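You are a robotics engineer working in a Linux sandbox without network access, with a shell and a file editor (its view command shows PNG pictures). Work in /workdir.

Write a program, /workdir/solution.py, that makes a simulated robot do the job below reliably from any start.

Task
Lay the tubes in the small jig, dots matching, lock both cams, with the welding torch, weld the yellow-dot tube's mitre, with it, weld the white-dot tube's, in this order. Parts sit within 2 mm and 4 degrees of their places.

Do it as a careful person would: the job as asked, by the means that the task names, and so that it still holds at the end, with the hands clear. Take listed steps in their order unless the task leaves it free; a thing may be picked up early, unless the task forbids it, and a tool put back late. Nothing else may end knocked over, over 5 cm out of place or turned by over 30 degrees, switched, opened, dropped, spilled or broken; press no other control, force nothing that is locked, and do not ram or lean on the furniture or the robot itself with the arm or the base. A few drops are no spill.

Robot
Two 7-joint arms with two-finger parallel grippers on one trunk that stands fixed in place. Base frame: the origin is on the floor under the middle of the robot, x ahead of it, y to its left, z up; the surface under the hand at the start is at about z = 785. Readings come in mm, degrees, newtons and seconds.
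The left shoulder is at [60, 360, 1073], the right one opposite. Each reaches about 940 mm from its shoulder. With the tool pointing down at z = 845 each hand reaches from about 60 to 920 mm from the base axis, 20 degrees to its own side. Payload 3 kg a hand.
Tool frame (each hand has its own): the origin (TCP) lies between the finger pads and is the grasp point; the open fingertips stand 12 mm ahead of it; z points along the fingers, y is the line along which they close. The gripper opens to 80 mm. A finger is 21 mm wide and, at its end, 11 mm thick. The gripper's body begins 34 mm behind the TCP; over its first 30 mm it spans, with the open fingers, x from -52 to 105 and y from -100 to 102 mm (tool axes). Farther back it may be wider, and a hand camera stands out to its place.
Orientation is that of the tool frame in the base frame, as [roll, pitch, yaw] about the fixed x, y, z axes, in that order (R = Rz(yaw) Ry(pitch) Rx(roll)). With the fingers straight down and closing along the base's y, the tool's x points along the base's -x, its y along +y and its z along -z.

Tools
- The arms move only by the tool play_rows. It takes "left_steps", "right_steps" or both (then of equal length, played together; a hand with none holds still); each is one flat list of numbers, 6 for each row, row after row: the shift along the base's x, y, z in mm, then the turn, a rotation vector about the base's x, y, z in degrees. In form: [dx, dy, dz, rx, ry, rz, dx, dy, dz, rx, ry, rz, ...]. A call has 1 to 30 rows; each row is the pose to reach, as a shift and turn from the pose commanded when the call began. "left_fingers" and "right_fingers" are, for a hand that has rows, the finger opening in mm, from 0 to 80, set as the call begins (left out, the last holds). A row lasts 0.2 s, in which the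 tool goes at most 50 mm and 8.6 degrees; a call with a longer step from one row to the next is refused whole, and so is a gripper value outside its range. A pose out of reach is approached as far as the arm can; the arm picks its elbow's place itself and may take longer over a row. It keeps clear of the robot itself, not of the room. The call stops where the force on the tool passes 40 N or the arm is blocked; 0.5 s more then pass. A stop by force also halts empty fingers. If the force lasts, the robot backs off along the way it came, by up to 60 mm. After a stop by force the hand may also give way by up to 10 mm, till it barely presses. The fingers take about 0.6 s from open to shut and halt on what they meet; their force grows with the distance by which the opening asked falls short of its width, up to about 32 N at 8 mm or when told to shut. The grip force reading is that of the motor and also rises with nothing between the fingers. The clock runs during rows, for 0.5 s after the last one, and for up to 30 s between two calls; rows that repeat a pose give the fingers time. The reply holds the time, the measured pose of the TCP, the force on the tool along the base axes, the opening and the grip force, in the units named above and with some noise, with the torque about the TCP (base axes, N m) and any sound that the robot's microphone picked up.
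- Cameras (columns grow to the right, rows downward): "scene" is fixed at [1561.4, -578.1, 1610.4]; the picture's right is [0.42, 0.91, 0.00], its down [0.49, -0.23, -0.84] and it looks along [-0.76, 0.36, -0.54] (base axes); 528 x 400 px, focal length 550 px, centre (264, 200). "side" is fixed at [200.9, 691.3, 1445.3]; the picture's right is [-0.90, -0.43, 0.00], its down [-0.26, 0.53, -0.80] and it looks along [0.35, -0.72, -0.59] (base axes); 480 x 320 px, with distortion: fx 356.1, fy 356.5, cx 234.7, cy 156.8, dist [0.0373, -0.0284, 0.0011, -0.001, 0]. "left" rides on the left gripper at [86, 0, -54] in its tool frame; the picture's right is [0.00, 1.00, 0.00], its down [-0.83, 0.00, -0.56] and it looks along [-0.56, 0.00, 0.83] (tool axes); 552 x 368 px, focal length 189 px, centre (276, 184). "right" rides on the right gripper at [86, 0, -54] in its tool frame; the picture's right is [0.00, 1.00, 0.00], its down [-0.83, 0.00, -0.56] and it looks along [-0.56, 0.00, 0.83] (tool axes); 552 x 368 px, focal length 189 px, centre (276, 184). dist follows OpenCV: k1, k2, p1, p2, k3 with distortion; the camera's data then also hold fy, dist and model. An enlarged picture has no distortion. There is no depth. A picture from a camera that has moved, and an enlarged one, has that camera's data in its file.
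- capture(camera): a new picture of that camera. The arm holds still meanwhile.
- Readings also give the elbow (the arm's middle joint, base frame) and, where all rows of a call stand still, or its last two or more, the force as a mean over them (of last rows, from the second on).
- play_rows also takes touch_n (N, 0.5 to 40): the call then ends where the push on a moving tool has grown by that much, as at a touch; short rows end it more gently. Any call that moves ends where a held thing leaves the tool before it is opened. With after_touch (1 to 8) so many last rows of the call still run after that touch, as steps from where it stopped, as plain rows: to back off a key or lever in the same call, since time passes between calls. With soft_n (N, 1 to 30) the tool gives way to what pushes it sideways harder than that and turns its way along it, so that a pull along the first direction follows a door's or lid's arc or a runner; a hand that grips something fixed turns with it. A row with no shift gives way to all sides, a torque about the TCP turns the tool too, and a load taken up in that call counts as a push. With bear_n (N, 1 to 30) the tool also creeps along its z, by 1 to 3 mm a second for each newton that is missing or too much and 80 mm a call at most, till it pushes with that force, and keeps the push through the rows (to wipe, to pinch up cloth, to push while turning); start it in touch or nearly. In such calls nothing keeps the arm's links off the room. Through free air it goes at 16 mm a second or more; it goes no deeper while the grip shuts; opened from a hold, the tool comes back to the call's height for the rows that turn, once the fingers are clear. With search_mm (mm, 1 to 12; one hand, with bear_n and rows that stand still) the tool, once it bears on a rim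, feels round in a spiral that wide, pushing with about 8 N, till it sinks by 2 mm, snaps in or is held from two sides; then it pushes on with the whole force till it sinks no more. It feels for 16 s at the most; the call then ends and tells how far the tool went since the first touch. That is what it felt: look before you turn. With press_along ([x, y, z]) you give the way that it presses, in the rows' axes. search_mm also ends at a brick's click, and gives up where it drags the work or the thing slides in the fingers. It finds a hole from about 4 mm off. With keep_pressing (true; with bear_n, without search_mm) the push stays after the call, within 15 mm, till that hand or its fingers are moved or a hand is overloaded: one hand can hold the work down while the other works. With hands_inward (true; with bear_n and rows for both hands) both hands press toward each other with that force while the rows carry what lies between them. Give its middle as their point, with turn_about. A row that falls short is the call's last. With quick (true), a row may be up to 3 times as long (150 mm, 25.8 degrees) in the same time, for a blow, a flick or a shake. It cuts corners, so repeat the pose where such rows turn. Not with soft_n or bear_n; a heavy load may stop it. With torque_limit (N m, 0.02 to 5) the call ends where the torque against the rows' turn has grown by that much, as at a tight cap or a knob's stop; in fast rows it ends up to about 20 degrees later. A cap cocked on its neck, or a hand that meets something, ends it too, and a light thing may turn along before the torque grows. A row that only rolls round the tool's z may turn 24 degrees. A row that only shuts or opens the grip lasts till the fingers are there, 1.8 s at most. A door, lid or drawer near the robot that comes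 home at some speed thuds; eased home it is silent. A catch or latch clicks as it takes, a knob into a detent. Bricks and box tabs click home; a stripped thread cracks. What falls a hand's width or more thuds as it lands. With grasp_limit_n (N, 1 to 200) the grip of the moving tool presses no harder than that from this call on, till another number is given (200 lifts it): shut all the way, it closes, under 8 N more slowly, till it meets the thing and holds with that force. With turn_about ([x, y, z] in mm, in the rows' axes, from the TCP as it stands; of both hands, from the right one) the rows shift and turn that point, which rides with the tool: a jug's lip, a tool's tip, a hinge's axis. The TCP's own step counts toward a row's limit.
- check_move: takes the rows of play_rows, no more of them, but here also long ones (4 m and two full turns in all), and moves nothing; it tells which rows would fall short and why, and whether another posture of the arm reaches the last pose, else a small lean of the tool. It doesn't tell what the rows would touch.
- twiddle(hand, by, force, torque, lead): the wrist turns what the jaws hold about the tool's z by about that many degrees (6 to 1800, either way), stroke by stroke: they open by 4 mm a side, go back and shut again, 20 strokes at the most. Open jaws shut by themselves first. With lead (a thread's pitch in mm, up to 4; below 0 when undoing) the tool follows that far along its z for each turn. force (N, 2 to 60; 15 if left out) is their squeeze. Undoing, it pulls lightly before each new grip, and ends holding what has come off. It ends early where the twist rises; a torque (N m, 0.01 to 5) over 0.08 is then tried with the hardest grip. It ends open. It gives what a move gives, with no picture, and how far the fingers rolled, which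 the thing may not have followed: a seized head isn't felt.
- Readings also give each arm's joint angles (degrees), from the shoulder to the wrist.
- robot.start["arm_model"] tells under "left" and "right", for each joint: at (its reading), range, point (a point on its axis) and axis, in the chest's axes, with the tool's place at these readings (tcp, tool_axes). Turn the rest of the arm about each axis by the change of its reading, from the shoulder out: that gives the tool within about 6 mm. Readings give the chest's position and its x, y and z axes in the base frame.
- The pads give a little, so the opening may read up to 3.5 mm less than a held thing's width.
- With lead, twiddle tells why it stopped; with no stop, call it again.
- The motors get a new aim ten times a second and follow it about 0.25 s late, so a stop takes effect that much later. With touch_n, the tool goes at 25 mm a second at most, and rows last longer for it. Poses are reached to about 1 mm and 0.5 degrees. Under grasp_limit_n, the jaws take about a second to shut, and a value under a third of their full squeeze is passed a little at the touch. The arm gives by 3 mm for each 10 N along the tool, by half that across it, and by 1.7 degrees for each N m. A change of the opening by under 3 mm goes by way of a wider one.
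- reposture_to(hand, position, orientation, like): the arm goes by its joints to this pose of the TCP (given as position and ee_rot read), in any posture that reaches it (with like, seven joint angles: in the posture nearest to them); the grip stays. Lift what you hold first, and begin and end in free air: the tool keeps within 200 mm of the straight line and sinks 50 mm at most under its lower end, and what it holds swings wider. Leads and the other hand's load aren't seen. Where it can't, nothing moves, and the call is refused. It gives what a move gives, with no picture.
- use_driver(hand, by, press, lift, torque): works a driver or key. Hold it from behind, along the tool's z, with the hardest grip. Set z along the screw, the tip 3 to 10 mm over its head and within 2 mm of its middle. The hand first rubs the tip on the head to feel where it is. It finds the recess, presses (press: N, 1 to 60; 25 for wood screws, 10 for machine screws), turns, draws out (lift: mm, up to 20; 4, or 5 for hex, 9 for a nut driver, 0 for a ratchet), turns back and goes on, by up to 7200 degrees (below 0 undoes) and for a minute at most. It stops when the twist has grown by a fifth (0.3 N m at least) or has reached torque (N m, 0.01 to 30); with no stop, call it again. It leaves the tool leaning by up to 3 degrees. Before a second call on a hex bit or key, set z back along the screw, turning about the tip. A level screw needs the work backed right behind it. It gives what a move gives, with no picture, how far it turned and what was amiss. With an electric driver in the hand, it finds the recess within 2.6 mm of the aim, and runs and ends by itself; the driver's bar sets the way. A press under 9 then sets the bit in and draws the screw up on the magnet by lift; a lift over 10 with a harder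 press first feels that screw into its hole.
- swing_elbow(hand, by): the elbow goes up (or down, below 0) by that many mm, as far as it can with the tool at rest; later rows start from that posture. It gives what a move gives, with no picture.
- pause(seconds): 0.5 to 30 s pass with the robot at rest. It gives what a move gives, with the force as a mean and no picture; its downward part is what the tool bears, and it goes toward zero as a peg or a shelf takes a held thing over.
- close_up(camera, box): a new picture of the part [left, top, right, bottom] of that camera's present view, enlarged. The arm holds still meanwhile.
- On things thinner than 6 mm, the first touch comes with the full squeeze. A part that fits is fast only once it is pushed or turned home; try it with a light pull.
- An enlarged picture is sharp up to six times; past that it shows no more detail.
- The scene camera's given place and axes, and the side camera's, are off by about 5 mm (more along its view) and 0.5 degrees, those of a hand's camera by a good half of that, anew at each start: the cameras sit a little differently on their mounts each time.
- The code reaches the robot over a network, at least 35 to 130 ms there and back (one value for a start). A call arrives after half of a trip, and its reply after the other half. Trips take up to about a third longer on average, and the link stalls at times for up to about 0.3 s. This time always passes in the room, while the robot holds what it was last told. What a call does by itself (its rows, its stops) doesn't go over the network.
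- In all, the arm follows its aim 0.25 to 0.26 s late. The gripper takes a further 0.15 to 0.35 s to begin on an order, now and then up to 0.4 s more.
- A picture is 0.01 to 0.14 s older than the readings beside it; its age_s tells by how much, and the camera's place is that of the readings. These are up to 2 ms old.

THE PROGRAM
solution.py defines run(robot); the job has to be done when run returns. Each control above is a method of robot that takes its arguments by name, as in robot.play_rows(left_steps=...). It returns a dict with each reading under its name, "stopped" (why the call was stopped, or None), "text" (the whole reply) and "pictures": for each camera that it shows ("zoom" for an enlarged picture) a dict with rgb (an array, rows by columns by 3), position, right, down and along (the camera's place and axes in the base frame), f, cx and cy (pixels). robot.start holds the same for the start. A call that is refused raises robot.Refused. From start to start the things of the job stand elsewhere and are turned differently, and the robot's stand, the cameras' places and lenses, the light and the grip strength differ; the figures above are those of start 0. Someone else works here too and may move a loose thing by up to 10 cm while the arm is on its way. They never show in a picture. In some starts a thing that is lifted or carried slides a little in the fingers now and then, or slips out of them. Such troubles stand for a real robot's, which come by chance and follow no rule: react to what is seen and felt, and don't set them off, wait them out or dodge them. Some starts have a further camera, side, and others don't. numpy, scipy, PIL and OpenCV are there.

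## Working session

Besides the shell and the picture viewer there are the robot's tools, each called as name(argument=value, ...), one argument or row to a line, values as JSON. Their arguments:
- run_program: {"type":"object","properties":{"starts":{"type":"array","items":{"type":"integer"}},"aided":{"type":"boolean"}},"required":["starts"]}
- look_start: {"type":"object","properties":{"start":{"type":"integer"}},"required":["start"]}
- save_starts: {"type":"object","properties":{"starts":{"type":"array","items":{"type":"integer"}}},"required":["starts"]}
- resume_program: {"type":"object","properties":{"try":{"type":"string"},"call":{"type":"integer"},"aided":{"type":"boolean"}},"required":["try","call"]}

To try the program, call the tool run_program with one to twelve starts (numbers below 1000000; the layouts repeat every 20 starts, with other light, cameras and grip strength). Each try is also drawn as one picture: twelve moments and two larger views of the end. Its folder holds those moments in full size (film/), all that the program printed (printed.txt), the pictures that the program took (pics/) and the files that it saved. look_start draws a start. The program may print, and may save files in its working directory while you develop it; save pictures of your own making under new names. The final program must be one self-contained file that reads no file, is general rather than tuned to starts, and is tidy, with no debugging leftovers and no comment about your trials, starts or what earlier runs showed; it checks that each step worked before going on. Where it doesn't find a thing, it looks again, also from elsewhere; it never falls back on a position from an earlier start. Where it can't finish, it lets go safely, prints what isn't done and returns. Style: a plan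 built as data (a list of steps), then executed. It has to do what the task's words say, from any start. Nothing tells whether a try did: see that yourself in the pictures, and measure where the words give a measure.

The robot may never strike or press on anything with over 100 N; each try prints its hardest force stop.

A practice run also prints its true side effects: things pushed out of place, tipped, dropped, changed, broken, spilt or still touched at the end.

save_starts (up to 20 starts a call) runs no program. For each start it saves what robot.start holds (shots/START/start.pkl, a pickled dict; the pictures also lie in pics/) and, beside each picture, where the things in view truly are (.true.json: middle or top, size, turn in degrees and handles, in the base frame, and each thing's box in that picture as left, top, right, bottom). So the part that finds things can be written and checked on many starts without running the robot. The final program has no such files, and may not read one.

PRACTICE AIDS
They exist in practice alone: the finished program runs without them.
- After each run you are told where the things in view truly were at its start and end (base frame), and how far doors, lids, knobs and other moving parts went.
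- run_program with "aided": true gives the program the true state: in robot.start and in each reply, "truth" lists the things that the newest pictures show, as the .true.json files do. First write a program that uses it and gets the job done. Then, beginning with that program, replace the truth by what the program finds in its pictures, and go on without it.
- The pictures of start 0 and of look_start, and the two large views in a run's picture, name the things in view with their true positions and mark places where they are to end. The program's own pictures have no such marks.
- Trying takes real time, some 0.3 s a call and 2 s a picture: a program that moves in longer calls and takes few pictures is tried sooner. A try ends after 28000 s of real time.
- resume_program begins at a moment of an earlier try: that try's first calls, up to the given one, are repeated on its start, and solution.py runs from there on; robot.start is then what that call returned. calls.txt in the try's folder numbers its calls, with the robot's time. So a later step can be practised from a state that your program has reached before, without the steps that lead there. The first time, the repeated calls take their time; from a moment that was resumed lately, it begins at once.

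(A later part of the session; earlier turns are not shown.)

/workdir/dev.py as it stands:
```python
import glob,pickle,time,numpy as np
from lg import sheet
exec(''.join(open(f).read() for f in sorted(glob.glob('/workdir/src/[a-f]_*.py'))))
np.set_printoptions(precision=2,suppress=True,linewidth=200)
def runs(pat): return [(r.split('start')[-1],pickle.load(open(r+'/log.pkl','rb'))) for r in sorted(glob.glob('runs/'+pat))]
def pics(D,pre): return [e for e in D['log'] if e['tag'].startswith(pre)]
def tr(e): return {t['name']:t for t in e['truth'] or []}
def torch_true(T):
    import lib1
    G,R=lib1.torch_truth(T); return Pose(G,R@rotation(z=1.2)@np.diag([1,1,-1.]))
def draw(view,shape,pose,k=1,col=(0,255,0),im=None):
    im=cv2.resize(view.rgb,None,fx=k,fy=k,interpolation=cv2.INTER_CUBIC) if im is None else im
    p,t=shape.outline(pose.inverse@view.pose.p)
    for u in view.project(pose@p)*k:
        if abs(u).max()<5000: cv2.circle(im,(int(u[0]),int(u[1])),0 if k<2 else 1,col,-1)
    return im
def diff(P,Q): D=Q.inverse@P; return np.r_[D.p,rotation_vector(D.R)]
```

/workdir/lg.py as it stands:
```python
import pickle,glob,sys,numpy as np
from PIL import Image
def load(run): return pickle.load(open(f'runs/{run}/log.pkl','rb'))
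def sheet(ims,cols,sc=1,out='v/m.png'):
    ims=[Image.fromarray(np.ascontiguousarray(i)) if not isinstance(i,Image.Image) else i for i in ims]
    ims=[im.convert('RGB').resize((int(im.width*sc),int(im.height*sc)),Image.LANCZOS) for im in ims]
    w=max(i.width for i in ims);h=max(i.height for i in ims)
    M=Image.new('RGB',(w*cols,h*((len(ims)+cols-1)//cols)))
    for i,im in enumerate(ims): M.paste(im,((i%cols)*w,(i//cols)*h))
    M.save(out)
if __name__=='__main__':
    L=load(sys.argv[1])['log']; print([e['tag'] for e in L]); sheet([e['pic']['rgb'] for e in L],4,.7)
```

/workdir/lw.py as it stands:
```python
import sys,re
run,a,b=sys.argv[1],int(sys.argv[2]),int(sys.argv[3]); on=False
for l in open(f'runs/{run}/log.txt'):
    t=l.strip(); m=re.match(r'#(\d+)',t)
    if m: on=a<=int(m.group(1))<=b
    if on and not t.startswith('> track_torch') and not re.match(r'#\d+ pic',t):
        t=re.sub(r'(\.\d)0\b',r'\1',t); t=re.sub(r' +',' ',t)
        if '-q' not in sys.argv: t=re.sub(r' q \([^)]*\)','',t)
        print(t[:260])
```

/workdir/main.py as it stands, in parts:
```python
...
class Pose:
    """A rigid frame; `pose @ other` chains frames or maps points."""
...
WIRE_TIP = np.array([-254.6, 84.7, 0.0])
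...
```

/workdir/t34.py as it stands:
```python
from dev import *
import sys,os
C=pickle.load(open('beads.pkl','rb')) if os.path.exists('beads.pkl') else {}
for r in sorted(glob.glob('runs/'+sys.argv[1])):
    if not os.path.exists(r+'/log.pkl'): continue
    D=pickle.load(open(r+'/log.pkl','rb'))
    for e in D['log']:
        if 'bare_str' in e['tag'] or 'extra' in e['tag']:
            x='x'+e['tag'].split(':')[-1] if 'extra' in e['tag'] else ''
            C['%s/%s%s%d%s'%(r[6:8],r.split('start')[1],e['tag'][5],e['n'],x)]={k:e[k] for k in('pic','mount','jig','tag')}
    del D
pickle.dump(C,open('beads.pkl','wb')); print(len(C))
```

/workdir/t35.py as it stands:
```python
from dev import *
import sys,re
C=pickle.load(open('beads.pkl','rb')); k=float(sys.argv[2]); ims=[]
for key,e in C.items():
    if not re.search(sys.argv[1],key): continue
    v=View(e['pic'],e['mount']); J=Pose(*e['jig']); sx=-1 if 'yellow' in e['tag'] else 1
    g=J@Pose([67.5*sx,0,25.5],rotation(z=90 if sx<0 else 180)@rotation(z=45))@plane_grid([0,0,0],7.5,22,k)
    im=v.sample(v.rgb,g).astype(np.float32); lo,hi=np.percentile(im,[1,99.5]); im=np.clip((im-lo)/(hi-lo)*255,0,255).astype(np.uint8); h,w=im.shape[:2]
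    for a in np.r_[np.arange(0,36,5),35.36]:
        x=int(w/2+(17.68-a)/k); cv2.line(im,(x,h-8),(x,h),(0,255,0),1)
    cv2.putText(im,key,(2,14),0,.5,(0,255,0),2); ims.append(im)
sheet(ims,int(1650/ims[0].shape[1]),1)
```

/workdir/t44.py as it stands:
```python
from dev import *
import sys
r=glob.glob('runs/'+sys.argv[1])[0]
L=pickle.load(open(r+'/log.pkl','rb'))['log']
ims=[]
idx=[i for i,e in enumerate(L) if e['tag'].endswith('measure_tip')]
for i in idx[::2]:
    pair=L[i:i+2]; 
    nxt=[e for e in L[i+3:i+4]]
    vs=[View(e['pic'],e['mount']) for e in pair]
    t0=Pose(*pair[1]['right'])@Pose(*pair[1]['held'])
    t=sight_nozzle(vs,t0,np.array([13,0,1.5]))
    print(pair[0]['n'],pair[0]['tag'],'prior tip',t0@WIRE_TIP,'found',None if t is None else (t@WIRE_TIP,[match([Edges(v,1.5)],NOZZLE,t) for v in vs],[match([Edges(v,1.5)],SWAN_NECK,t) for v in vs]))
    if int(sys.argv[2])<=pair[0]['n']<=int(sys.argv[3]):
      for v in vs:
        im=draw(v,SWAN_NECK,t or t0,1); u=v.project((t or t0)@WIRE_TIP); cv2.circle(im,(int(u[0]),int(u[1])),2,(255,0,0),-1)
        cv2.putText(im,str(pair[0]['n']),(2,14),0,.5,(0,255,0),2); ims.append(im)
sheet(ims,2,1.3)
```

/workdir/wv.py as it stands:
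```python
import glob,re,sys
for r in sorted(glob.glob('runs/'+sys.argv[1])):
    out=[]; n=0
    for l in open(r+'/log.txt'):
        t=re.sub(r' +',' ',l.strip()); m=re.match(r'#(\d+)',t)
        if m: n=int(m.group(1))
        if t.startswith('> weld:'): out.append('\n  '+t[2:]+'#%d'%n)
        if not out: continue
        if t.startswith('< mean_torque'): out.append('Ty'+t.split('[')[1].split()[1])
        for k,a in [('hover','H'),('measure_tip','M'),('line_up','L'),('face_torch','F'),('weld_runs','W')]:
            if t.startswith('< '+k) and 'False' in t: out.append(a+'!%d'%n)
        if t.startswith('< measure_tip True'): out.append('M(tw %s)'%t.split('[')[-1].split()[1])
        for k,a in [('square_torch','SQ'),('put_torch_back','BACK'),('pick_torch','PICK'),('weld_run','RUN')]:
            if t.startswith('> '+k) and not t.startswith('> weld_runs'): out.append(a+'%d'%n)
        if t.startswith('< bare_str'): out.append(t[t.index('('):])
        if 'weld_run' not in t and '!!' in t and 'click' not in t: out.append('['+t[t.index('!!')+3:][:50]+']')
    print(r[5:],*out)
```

run_program(
  starts=[184,189,181,166,172,173],
)

```text
start 184: the program ran to its end; ended at 796 s after 463 calls; force stops 0; side effects: none; picture: runs/046_start184/film.png
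truly, at the start (base frame, mm): mitred bar middle [610.0, 421.0, 797.0], turned -41.0 degrees; yellow-dot tube middle [625.0, 266.0, 797.0], turned 2.0 degrees; white-dot tube middle [672.0, 313.0, 797.0], turned -2.0 degrees; welding torch middle [644.0, -360.0, 801.0], turned -6.0 degrees; yellow cam lever middle [610.0, 60.0, 811.0], turned to 90.0 degrees (shut 0.0, open 90.0); white cam lever middle [720.0, 60.0, 811.0], turned to 90.0 degrees (shut 0.0, open 90.0)
truly, at the end (base frame, mm): mitred bar middle [665.0, -88.0, 807.0], turned -90.0 degrees; yellow-dot tube middle [598.0, -30.0, 807.0], turned -90.0 degrees; white-dot tube middle [732.0, -30.0, 807.0], turned -90.0 degrees; welding torch middle [640.0, -367.0, 798.0], turned -6.0 degrees; gas nozzle middle [513.0, -477.0, 796.0], turned -6.0 degrees; torch trigger middle [652.0, -348.0, 800.0], turned to -0.0 degrees (shut 0.0, open 8.0); torch cable middle [723.0, -283.0, 821.0]; butt joint plate middle [814.0, 390.0, 787.0], turned -90.0 degrees; butt joint plate middle [866.0, 390.0, 787.0], turned -90.0 degrees; box section offcut middle [880.0, 592.0, 812.0], turned 0.0 degrees; yellow cam lever middle [598.0, 72.0, 811.0], turned to 0.0 degrees (shut 0.0, open 90.0)
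truly, parts that move: yellow cam lever turns from 0 (shut) to 90 (open) degrees: 90 at the start, -0 to 90 on the way, 0 at the end; white cam lever turns from 0 (shut) to 90 (open) degrees: 90 at the start, -0 to 90 on the way, 0 at the end; torch trigger turns from 0 (shut) to 8 (open) degrees: -0 at the start, -0 to 2.6 on the way, -0 at the end; near clamp arm turns from 0 (shut) to 85 (open) degrees: 1.3 at the start, 1.3 to 1.3 on the way, 1.3 at the end; near clamp handle turns from 0 (shut) to 60 (open) degrees: -0 at the start, -0 to -0 on the way, -0 at the end; first ram pusher slides from 0 (shut) to 25 (open) mm: 21.7 at the start, 21.7 to 21.7 on the way, 21.7 at the end
The job is done.

start 189: the program ran to its end; ended at 522 s after 334 calls; force stops 0; side effects: none; picture: runs/046_start189/film.png
truly, at the start (base frame, mm): mitred bar middle [649.0, 206.0, 797.0], turned -90.0 degrees; yellow-dot tube middle [624.0, 283.0, 797.0], turned -11.0 degrees; white-dot tube middle [627.0, 400.0, 797.0], turned 8.0 degrees; welding torch middle [643.0, -355.0, 801.0], turned -5.0 degrees; torch cable middle [717.0, -277.0, 824.0]; yellow cam lever middle [610.0, 60.0, 811.0], turned to 90.0 degrees (shut 0.0, open 90.0); white cam lever middle [720.0, 60.0, 811.0], turned to 90.0 degrees (shut 0.0, open 90.0); torch trigger middle [655.0, -336.0, 801.0], turned to -0.0 degrees (shut 0.0, open 8.0); angle bracket middle [837.0, -50.0, 804.0], turned -90.0 degrees; fillet base plate middle [820.0, -50.0, 787.0], turned -90.0 degrees; channel offcut middle [860.0, 79.0, 810.0], turned -90.0 degrees
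truly, at the end (base frame, mm): mitred bar middle [665.0, -88.0, 807.0], turned -90.0 degrees; yellow-dot tube middle [598.0, -30.0, 807.0], turned -90.0 degrees; white-dot tube middle [732.0, -30.0, 807.0], turned -90.0 degrees; welding torch middle [644.0, -358.0, 798.0], turned -6.0 degrees; gas nozzle middle [517.0, -468.0, 796.0], turned -6.0 degrees; torch trigger middle [656.0, -339.0, 800.0], turned to -0.0 degrees (shut 0.0, open 8.0); torch cable middle [728.0, -275.0, 822.0]; butt joint plate middle [814.0, 390.0, 787.0], turned -90.0 degrees; butt joint plate middle [866.0, 390.0, 787.0], turned -90.0 degrees; box section offcut middle [880.0, 592.0, 812.0], turned 0.0 degrees; yellow cam lever middle [598.0, 72.0, 811.0], turned to 0.0 degrees (shut 0.0, open 90.0)
truly, parts that move: yellow cam lever turns from 0 (shut) to 90 (open) degrees: 90 at the start, -0 to 90 on the way, 0 at the end; white cam lever turns from 0 (shut) to 90 (open) degrees: 90 at the start, -0 to 90 on the way, 0 at the end; torch trigger turns from 0 (shut) to 8 (open) degrees: -0 at the start, -0 to 1.5 on the way, -0 at the end; near clamp arm turns from 0 (shut) to 85 (open) degrees: 1.3 at the start, 1.3 to 1.3 on the way, 1.3 at the end; near clamp handle turns from 0 (shut) to 60 (open) degrees: -0 at the start, -0 to -0 on the way, -0 at the end; first ram pusher slides from 0 (shut) to 25 (open) mm: 21.7 at the start, 21.7 to 21.7 on the way, 21.7 at the end
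The job is done.

start 181: the program ran to its end; ended at 481 s after 284 calls; force stops 0; side effects: none; picture: runs/046_start181/film.png
truly, at the start (base frame, mm): mitred bar middle [435.0, 112.0, 797.0], turned -89.0 degrees; yellow-dot tube middle [464.0, 188.0, 797.0], turned -10.0 degrees; white-dot tube middle [350.0, 308.0, 797.0], turned 63.0 degrees; welding torch middle [436.0, -430.0, 800.0], turned -3.0 degrees; butt joint plate middle [614.0, 340.0, 787.0], turned -90.0 degrees; butt joint plate middle [666.0, 340.0, 787.0], turned -90.0 degrees; channel offcut middle [660.0, 106.0, 810.0], turned -92.0 degrees; torch cable middle [531.0, -333.0, 822.0]; channel offcut middle [660.0, 29.0, 810.0], turned -90.0 degrees; white cam lever middle [520.0, 10.0, 811.0], turned to 90.0 degrees (shut 0.0, open 90.0); box section offcut middle [680.0, 542.0, 812.0], turned 0.0 degrees; square tube middle [814.0, 511.0, 865.0], turned 0.0 degrees; angle bracket middle [637.0, -100.0, 804.0], turned -90.0 degrees; fillet base plate middle [620.0, -100.0, 787.0], turned -90.0 degrees; square tube middle [817.0, 533.0, 865.0], turned 0.0 degrees; torch trigger middle [447.0, -410.0, 800.0], turned to -0.0 degrees (shut 0.0, open 8.0)
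truly, at the end (base frame, mm): mitred bar middle [465.0, -137.0, 807.0], turned -90.0 degrees; yellow-dot tube middle [398.0, -80.0, 807.0], turned -90.0 degrees; white-dot tube middle [532.0, -80.0, 807.0], turned -90.0 degrees; welding torch middle [437.0, -431.0, 798.0], turned -4.0 degrees; torch cable middle [520.0, -347.0, 820.0]; torch trigger middle [448.0, -412.0, 800.0], turned to -0.0 degrees (shut 0.0, open 8.0); butt joint plate middle [614.0, 340.0, 787.0], turned -90.0 degrees; box section offcut middle [680.0, 542.0, 812.0], turned 0.0 degrees; butt joint plate middle [666.0, 340.0, 787.0], turned -90.0 degrees; first ram pusher middle [802.0, -516.0, 877.0], slid to 21.7 (shut 0.0, open 25.0); near clamp arm middle [819.0, -331.0, 900.0], turned to 1.3 degrees (shut 0.0, open 85.0); square tube middle [814.0, 511.0, 865.0], turned 0.0 degrees; near clamp handle middle [851.0, -331.0, 950.0], turned to -0.0 degrees (shut 0.0, open 60.0); square tube middle [817.0, 533.0, 865.0], turned 0.0 degrees; square tube middle [820.0, 554.0, 865.0], turned 0.0 degrees; gas nozzle middle [313.0, -545.0, 796.0], turned -4.0 degrees
truly, parts that move: white cam lever turns from 0 (shut) to 90 (open) degrees: 90 at the start, 0 to 90 on the way, -0 at the end; torch trigger turns from 0 (shut) to 8 (open) degrees: -0 at the start, -0 to 2.1 on the way, -0 at the end; near clamp handle turns from 0 (shut) to 60 (open) degrees: -0 at the start, -0 to -0 on the way, -0 at the end; yellow cam lever turns from 0 (shut) to 90 (open) degrees: 90 at the start, 0.7 to 90 on the way, 0.7 at the end; near clamp arm turns from 0 (shut) to 85 (open) degrees: 1.3 at the start, 1.3 to 1.3 on the way, 1.3 at the end; first ram pusher slides from 0 (shut) to 25 (open) mm: 21.7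 at the start, 21.7 to 21.7 on the way, 21.7 at the end
The job is done.

start 166: the program ran to its end; ended at 470 s after 275 calls; force stops 0; side effects: none; picture: runs/046_start166/film.png
truly, at the start (base frame, mm): mitred bar middle [616.0, 75.0, 797.0], turned -74.0 degrees; yellow-dot tube middle [667.0, 165.0, 797.0], turned 17.0 degrees; white-dot tube middle [632.0, 292.0, 797.0], turned -43.0 degrees; welding torch middle [627.0, -468.0, 801.0], turned 0.0 degrees; yellow cam lever middle [610.0, -40.0, 811.0], turned to 90.0 degrees (shut 0.0, open 90.0); white cam lever middle [720.0, -40.0, 811.0], turned to 90.0 degrees (shut 0.0, open 90.0); butt joint plate middle [814.0, 290.0, 787.0], turned -90.0 degrees; torch trigger middle [636.0, -448.0, 802.0], turned to -0.0 degrees (shut 0.0, open 8.0); angle bracket middle [837.0, -150.0, 804.0], turned -90.0 degrees; fillet base plate middle [820.0, -150.0, 787.0], turned -90.0 degrees; butt joint plate middle [866.0, 290.0, 787.0], turned -90.0 degrees
truly, at the end (base frame, mm): mitred bar middle [665.0, -188.0, 807.0], turned -90.0 degrees; yellow-dot tube middle [598.0, -130.0, 807.0], turned -90.0 degrees; white-dot tube middle [732.0, -130.0, 807.0], turned -90.0 degrees; welding torch middle [628.0, -467.0, 802.0], turned 3.0 degrees; torch trigger middle [636.0, -446.0, 802.0], turned to -0.0 degrees (shut 0.0, open 8.0); gas nozzle middle [521.0, -596.0, 802.0], turned 3.0 degrees; butt joint plate middle [814.0, 290.0, 787.0], turned -90.0 degrees; box section offcut middle [880.0, 492.0, 812.0], turned 0.0 degrees; butt joint plate middle [866.0, 290.0, 787.0], turned -90.0 degrees
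truly, parts that move: yellow cam lever turns from 0 (shut) to 90 (open) degrees: 90 at the start, -0 to 90 on the way, 0 at the end; white cam lever turns from 0 (shut) to 90 (open) degrees: 90 at the start, 1.3 to 90 on the way, 1.3 at the end; torch trigger turns from 0 (shut) to 8 (open) degrees: -0 at the start, -0 to 2.9 on the way, -0 at the end; near clamp arm turns from 0 (shut) to 85 (open) degrees: 1.3 at the start, 1.3 to 1.3 on the way, 1.3 at the end; near clamp handle turns from 0 (shut) to 60 (open) degrees: -0 at the start, -0 to -0 on the way, -0 at the end; first ram pusher slides from 0 (shut) to 25 (open) mm: 21.7 at the start, 21.7 to 21.7 on the way, 21.7 at the end
The job is done.

start 172: the program ran to its end; ended at 473 s after 274 calls; force stops 0; side effects: none; picture: runs/046_start172/film.png
truly, at the start (base frame, mm): mitred bar middle [525.0, 149.0, 797.0], turned -105.0 degrees; yellow-dot tube middle [481.0, 287.0, 797.0], turned 97.0 degrees; white-dot tube middle [598.0, 303.0, 797.0], turned 53.0 degrees; welding torch middle [492.0, -375.0, 801.0], turned -3.0 degrees; butt joint plate middle [664.0, 340.0, 787.0], turned -90.0 degrees; butt joint plate middle [716.0, 340.0, 787.0], turned -90.0 degrees; channel offcut middle [710.0, 106.0, 810.0], turned -92.0 degrees; near clamp handle middle [901.0, -331.0, 950.0], turned to -0.0 degrees (shut 0.0, open 60.0); angle bracket middle [687.0, -100.0, 804.0], turned -90.0 degrees; near clamp arm middle [869.0, -331.0, 900.0], turned to 1.3 degrees (shut 0.0, open 85.0); near frame rail middle [845.0, -58.0, 869.0], turned -90.0 degrees; fillet base plate middle [670.0, -100.0, 787.0], turned -90.0 degrees; channel offcut middle [710.0, 29.0, 810.0],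 turned -90.0 degrees; white cam lever middle [570.0, 10.0, 811.0], turned to 90.0 degrees (shut 0.0, open 90.0); torch cable middle [832.0, -409.0, 853.0]; torch trigger middle [503.0, -355.0, 801.0], turned to -0.0 degrees (shut 0.0, open 8.0)
truly, at the end (base frame, mm): mitred bar middle [515.0, -138.0, 807.0], turned -90.0 degrees; yellow-dot tube middle [448.0, -80.0, 807.0], turned -90.0 degrees; white-dot tube middle [582.0, -80.0, 807.0], turned -90.0 degrees; welding torch middle [493.0, -375.0, 802.0], turned -2.0 degrees; torch trigger middle [503.0, -356.0, 802.0], turned to -0.0 degrees (shut 0.0, open 8.0); gas nozzle middle [375.0, -495.0, 801.0], turned -2.0 degrees; butt joint plate middle [664.0, 340.0, 787.0], turned -90.0 degrees; box section offcut middle [730.0, 542.0, 812.0], turned 0.0 degrees; butt joint plate middle [716.0, 340.0, 787.0], turned -90.0 degrees; torch cable middle [824.0, -400.0, 852.0]; first ram pusher middle [852.0, -516.0, 877.0], slid to 21.7 (shut 0.0, open 25.0); near clamp arm middle [869.0, -331.0, 900.0], turned to 1.3 degrees (shut 0.0, open 85.0); square tube middle [864.0, 511.0, 865.0], turned 0.0 degrees; square tube middle [867.0, 533.0, 865.0], turned 0.0 degrees; near clamp handle middle [901.0, -331.0, 950.0], turned to -0.0 degrees (shut 0.0, open 60.0); tube offcut middle [738.0, -670.0, 800.0], turned -35.0 degrees
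truly, parts that move: near clamp handle turns from 0 (shut) to 60 (open) degrees: -0 at the start, -0 to -0 on the way, -0 at the end; near clamp arm turns from 0 (shut) to 85 (open) degrees: 1.3 at the start, 1.3 to 1.3 on the way, 1.3 at the end; white cam lever turns from 0 (shut) to 90 (open) degrees: 90 at the start, 0.8 to 90 on the way, 0.8 at the end; torch trigger turns from 0 (shut) to 8 (open) degrees: -0 at the start, -0 to 1.1 on the way, -0 at the end; yellow cam lever turns from 0 (shut) to 90 (open) degrees: 90 at the start, -0 to 90 on the way, -0 at the end; first ram pusher slides from 0 (shut) to 25 (open) mm: 21.7 at the start, 21.7 to 21.7 on the way, 21.7 at the end
The job is done.

start 173: the program ran to its end; ended at 632 s after 332 calls; force stops 0; side effects: none; picture: runs/046_start173/film.png
truly, at the start (base frame, mm): mitred bar middle [474.0, 243.0, 797.0], turned -85.0 degrees; yellow-dot tube middle [541.0, 296.0, 797.0], turned 5.0 degrees; white-dot tube middle [489.0, 378.0, 797.0], turned 31.0 degrees; welding torch middle [533.0, -293.0, 801.0], turned -1.0 degrees; yellow cam lever middle [510.0, 110.0, 811.0], turned to 90.0 degrees (shut 0.0, open 90.0); white cam lever middle [620.0, 110.0, 811.0], turned to 90.0 degrees (shut 0.0, open 90.0); angle bracket middle [737.0, 0.0, 804.0], turned -90.0 degrees; torch trigger middle [543.0, -273.0, 802.0], turned to -0.0 degrees (shut 0.0, open 8.0); fillet base plate middle [720.0, 0.0, 787.0], turned -90.0 degrees
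truly, at the end (base frame, mm): mitred bar middle [565.0, -38.0, 807.0], turned -90.0 degrees; yellow-dot tube middle [498.0, 20.0, 807.0], turned -90.0 degrees; white-dot tube middle [632.0, 20.0, 807.0], turned -90.0 degrees; welding torch middle [535.0, -295.0, 802.0], turned 3.0 degrees; gas nozzle middle [428.0, -425.0, 802.0], turned 3.0 degrees; torch trigger middle [543.0, -275.0, 802.0], turned to -0.0 degrees (shut 0.0, open 8.0); butt joint plate middle [714.0, 440.0, 787.0], turned -90.0 degrees; butt joint plate middle [766.0, 440.0, 787.0], turned -90.0 degrees; tube offcut middle [788.0, -570.0, 800.0], turned -35.0 degrees; box section offcut middle [780.0, 642.0, 812.0], turned 0.0 degrees; channel offcut middle [760.0, 206.0, 810.0], turned -92.0 degrees; yellow cam lever middle [498.0, 122.0, 811.0], turned to 1.9 degrees (shut 0.0, open 90.0); first ram pusher middle [902.0, -416.0, 877.0], slid to 21.7 (shut 0.0, open 25.0); tube offcut middle [785.0, -640.0, 800.0], turned -25.0 degrees; wire speed dial middle [666.0, -824.0, 1004.0], turned to 120.0 degrees (shut 0.0, open 240.0); white cam lever middle [633.0, 122.0, 811.0], turned to -0.0 degrees (shut 0.0, open 90.0)
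truly, parts that move: yellow cam lever turns from 0 (shut) to 90 (open) degrees: 90 at the start, 1.9 to 90 on the way, 1.9 at the end; white cam lever turns from 0 (shut) to 90 (open) degrees: 90 at the start, -0 to 90 on the way, -0 at the end; torch trigger turns from 0 (shut) to 8 (open) degrees: -0 at the start, -0 to 1.7 on the way, -0 at the end; near clamp arm turns from 0 (shut) to 85 (open) degrees: 1.3 at the start, 1.3 to 1.3 on the way, 1.3 at the end; near clamp handle turns from 0 (shut) to 60 (open) degrees: -0 at the start, -0 to -0 on the way, -0 at the end; first ram pusher slides from 0 (shut) to 25 (open) mm: 21.7 at the start, 21.7 to 21.7 on the way, 21.7 at the end; wire speed dial turns from 0 (shut) to 240 (open) degrees: 120 at the start, 120 to 120 on the way, 120 at the end; wire feed button slides from 0 (shut) to 3 (open) mm: -0 at the start, -0 to -0 on the way, -0 at the end
The job is done.
```

```bash
cd /workdir && python3 t34.py '046*' && python3 t35.py '^46' 0.11 && python3 wv.py '046*'
```

```text
83
046_start166 
  weld:yellow#138 Ty-0.03 M(tw 2.5) RUN174 RUN180 () 
  weld:white#190 Ty-0.03 Ty-0.05 M(tw 0.4) RUN238 RUN256 () BACK266
046_start172 
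  weld:yellow#142 Ty-0.06 M(tw 2.4) RUN182 RUN191 () 
  weld:white#201 Ty-0.08 Ty-0.06 M(tw 0.6) RUN246 RUN255 () BACK265
046_start173 
  weld:yellow#214 Ty-0.04 M(tw 0.4) RUN251 RUN257 () 
  weld:white#267 Ty-0.04 M(tw -2.2) RUN304 RUN313 () BACK323 [stopped in row 19 (right hand): the force on the t]
046_start181 
  weld:yellow#142 Ty-0.06 M(tw 12.1) RUN185 RUN194 () 
  weld:white#204 Ty-0.07 M(tw 12.5) RUN247 RUN265 () BACK275
046_start184 
  weld:yellow#248 [right hand out of reach, approached as far as the ] Ty0. Ty-0. Ty-0.01 M(tw 7.9) RUN317 RUN326 () 
  weld:white#336 Ty0.04 Ty0.02 Ty0.01 M!379 Ty0.04 Ty0.01 Ty0.04 M(tw 7.7) RUN435 RUN444 () BACK454
046_start189 
  weld:yellow#141 Ty-0.01 Ty-0.01 Ty-0.02 M(tw -6.2) RUN194 RUN200 () 
  weld:white#210 Ty0.01 Ty0.04 Ty0.03 M!253 Ty0.02 Ty0.01 Ty0.02 M(tw -6.5) RUN306 RUN315 () BACK325 [stopped in row 19 (right hand): the force on the t]
```

View /workdir/v/m.png

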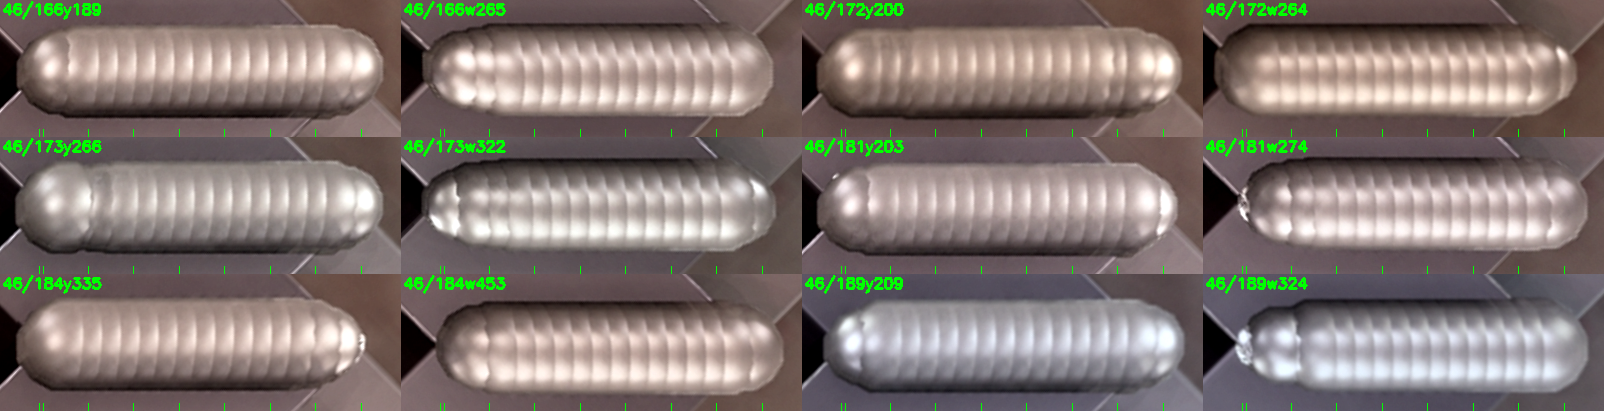

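```bash
cd /workdir && python3 lw.py 046_start184 240 262 -q | cut -c1-250 | grep -v "^> \|mean_t"; echo; python3 lw.py 046_start184 368 381 | cut -c1-200 | grep "<"; python3 lw.py 046_start189 243 255 | cut -c1-200 | grep "<"; python3 t44.py 046_start184 370 380; cp v/m.png v/a.png; python3 t44.py 046_start189 245 255; python3 - <<'E'
from PIL import Image
from lg import sheet
sheet([Image.open('v/a.png'),Image.open('v/m.png')],1,0.8)
E
```

```text
#240 485.7 play (l 30 (732.5 106.0 832.4) F (-4.6 6.0 1.9) T [-0.22 -0.07 -0.01] gap 17.1 q (13 47 9 83 -9 49 -65))
#241 488.4 play (l 4 (732.6 105.9 832.3) F (0.0 0.9 -0.5) T [ 0.01 -0. 0.02] gap 30.3 q (12 47 9 83 -9 49 -65))
#242 490.2 play (l 6 (735.0 103.6 904.6) F (-0.9 0.3 -0.2) T [-0.03 -0.01 0.04] gap 30.3 q (12 41 10 82 -9 56 -65))
= cam_angle (90.0 0.62)
< lock:white None
#245 493.4 play (l 7 (663.4 -28.8 929.5) F (0.1 -1.0 -0.3) T [ 0.01 -0.03 0.02] gap 30.3 q (5 36 27 97 11 37 -72))
= sight_part <[664.4 -88.2 806.9] [0. 0. 1.7]>
< is_seated:red True
= sight_part <[596.7 -30.1 806.9] [ 0. 0. -90.8]>
< is_seated:yellow True
= sight_part <[732.3 -30.1 806.9] [ 0. 0. -89.]>
< is_seated:white True
< stray_parts ()
#248 500.1 play (l 23 (540.5 440.7 1054.0) F (0.3 0.4 1.2) T [ 0.02 -0.03 0.04] gap 30.3 q (-12 -9 2 131 0 57 -9))
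< check_parts None
< take_torch None
< take_torch None
< track_torch False tip in hand [263.96 -86.79 45.37] <[13.6 -0.2 2.6] [ -0.1 9.7 179.6]>
< better_stance:yellow [12. 44. 2.]
#251 504.5 play (r 12 (734.9 -114.1 1104.7) F (-0.1 0.5 -6.2) T [ 0.07 0.03 -0.18] gap 35.0 q (-39 62 68 83 39 68 -61))
#252 506.2 swin (r 0 (734.6 -114.5 1103.7) F (-0.6 0.1 -8.0) T [ 0.06 -0.02 -0.2 ] gap 35.0 q (-16 42 28 80 71 87 -72)) !! right hand out of reach, approached as far as the arm can: row 1
< track_torch False tip in hand [271.68 -87.29 35.18] <[20. -0.3 2.5] [ -0.1 7.4 179.5]>
< track_torch True tip in hand [271.67 -87.33 35.2 ] <[20. -0.3 2.5] [ -0.1 7.4 179.5]>
< better_stance:yellow [12.99 44.77 0.32]

< track_torch True tip in hand [270.86 -87.73 35.47] <[19.4 -0.3 2.5] [ -1.2 7.8 179.4]>
< hover:white True
< track_torch True tip in hand [270.86 -87.74 35.47] <[19.4 -0.3 2.5] [ -1.2 7.8 179.4]>
< measure_tip False tip in hand [270.86 -87.74 35.47] <[19.4 -0.3 2.5] [ -1.2 7.8 179.4]>
< take_torch None
< track_torch True tip in hand [270.86 -87.75 35.45] <[19.4 -0.3 2.4] [ -1.2 7.8 179.4]>
< better_stance:white [ 6.62 64.31 5.22]
< track_torch True tip in hand [262.49 -86.35 -35.37] <[10.2 -0.4 -4.1] [ -2.3 -6.3 179.7]>
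< hover:white True
< track_torch True tip in hand [262.49 -86.35 -35.36] <[10.2 -0.4 -4.1] [ -2.3 -6.3 179.7]>
< measure_tip False tip in hand [262.49 -86.35 -35.36] <[10.2 -0.4 -4.1] [ -2.3 -6.3 179.7]>
< take_torch None
< track_torch True tip in hand [262.49 -86.36 -35.36] <[10.2 -0.4 -4.1] [ -2.3 -6.3 179.7]>
< better_stance:white [ 4.93 62.51 3.73]
287 weld:yellow/measure_tip prior tip [597.91 -87.78 858.92] found (array([598.55, -86.76, 859.27]), [0.7005400600451971, 0.6053302054020482], [0.6699030614799952, 0.5923024774163318])
374 weld:white/measure_tip prior tip [731.9  -89.08 859.19] found (array([731.36, -89.09, 858.86]), [0.7028480221895197, 0.5393341218967723], [0.6343688575502396, 0.5329050018003884])
417 weld:white/measure_tip prior tip [733.5  -89.11 859.12] found (array([732.82, -88.1 , 859.96]), [0.6822494453616071, 0.5408830973708806], [0.5784840727572024, 0.5170988015573534])
179 weld:yellow/measure_tip prior tip [598.76 -88.   859.98] found (array([600.73, -97.1 , 861.42]), [0.6952967948851728, 0.6214541840891572], [0.6637612411789492, 0.6055355598640269])
248 weld:white/measure_tip prior tip [732.84 -87.46 860.47] found (array([733.01, -86.77, 861.11]), [0.6479778823042799, 0.5619067128432206], [0.5615543813685646, 0.540608787173903])
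291 weld:white/measure_tip prior tip [732.72 -88.71 860.32] found (array([732.98, -86.95, 860.99]), [0.6968570644392972, 0.5508243425138468], [0.5634844139489575, 0.5217615805675825])
```

View /workdir/v/m.png

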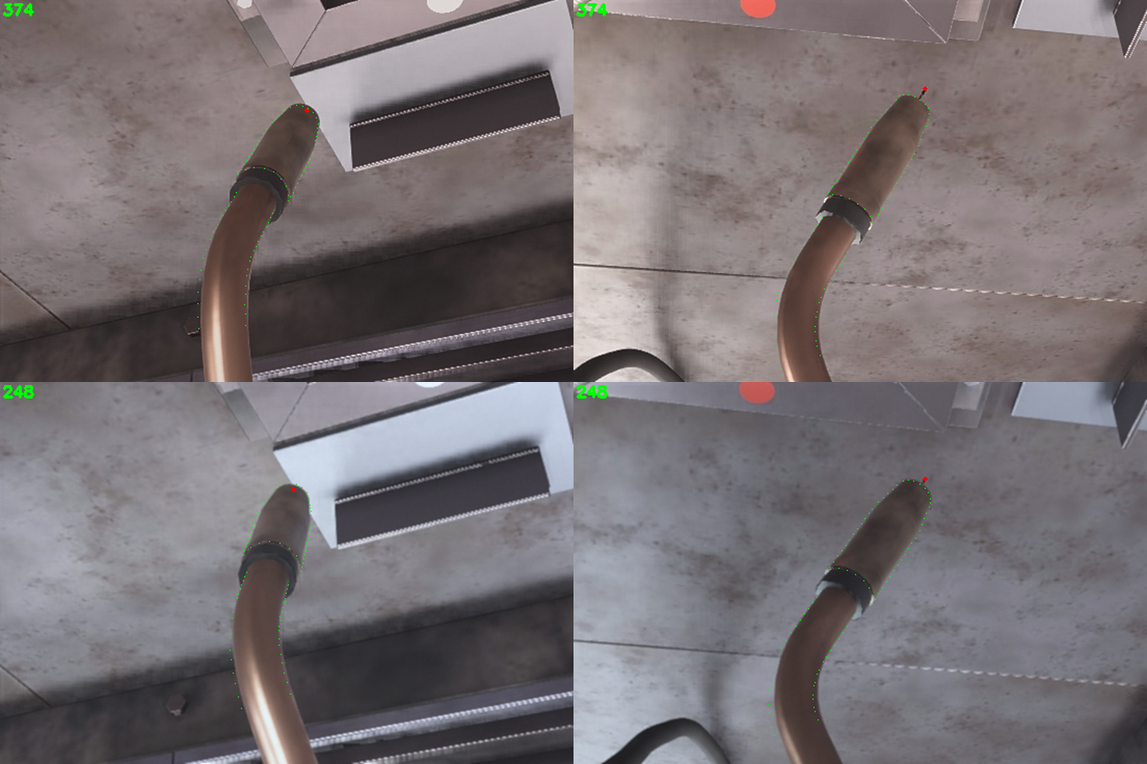

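```bash
cd /workdir && cat > t49.py <<'E'
from dev import *
import sys
for r in sorted(glob.glob('runs/'+sys.argv[1])):
    if not glob.glob(r+'/log.pkl'): continue
    L=pickle.load(open(r+'/log.pkl','rb'))['log']
    idx=[i for i,e in enumerate(L) if e['tag'].endswith('measure_tip')]
    for i in idx[::2]:
        H=Pose(*L[i]['held']); T=[Pose(*e['right'])@H@WIRE_TIP for e in L[i-1:i+3]]
        print(r[5:],L[i]['n'],*[t-T[0] for t in T[1:]])
E
python3 t49.py '04[56]*'
```

```text
045_start161 187 [ 0.3 -0.3 -0.2] [ 0.37 -1.14 -0.61] [ 0.37 -1.14 -0.61]
045_start161 249 [ 0.  -0.1  0. ] [ 0.  -0.1  0. ] [ 0.  -0.1  0. ]
045_start161 314 [0. 0. 0.] [0. 0. 0.] [0. 0. 0.]
045_start163 218 [0.  0.2 0. ] [0.1 0.2 0. ] [0.1 0.2 0. ]
045_start163 303 [ 0.   0.  -0.1] [-0.1 -0.1  0. ] [ 0.  -0.1  0. ]
045_start169 179 [ 1.48  0.74 -0.04] [1.07 0.61 0.16] [ 1.48  0.74 -0.04]
045_start169 222 [-0.08  0.35 -0.12] [-0.08  0.35 -0.12] [-0.08  0.35 -0.12]
045_start169 302 [-0.04  0.2   0.03] [ 0.  -0.1  0. ] [ 0.  -0.1  0. ]
045_start169 389 [-0.1   0.04  0.03] [ 0.  -0.2  0. ] [ 0.  -0.2  0. ]
045_start170 178 [-0.6 -0.1 -0.5] [ 0.04  0.22 -1.01] [ 0.04  0.22 -1.01]
045_start170 248 [0. 0. 0.] [0. 0. 0.] [0. 0. 0.]
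046_start166 156 [ 0.54 -0.29 -0.35] [ 0.54 -0.29 -0.35] [ 0.54 -0.29 -0.35]
046_start166 217 [ 0.06 -0.01 -0.1 ] [0.1 0.  0. ] [0.1 0.  0. ]
046_start172 158 [ 0.2  0.1 -0.1] [ 0.2  0.1 -0.1] [ 0.2  0.1 -0.1]
046_start172 228 [ 0.  -0.1  0. ] [ 0.  -0.1  0. ] [ 0.  -0.1  0. ]
046_start173 230 [ 0.  -0.1  0. ] [0. 0. 0.] [0. 0. 0.]
046_start173 283 [-0.13  0.11 -0.  ] [-0.03  0.11 -0.  ] [-0.03  0.11 -0.  ]
046_start181 158 [0.  0.  0.1] [-0.06 -0.23  0.  ] [-0.06 -0.23  0.1 ]
046_start181 220 [ 0.   0.1 -0.2] [ 0.2  -0.13 -0.28] [ 0.1  0.  -0.2]
046_start184 287 [ 0.  -0.1  0. ] [0. 0. 0.] [0. 0. 0.]
046_start184 374 [-0.57  0.2   0.09] [ 1.81 -0.17  0.22] [ 1.81 -0.17  0.22]
046_start184 417 [-0.17  0.31  0.04] [0. 0. 0.] [0. 0. 0.]
046_start189 179 [-1.2  0.  -0.7] [-1.1  0.  -0.7] [-1.1  0.  -0.7]
046_start189 248 [-1.2  -1.34  0.8 ] [-0.96 -1.24  0.39] [-0.96 -1.24  0.39]
046_start189 291 [-0.31  0.77 -0.13] [-0.2 -0.1  0. ] [-0.2 -0.1  0. ]
```

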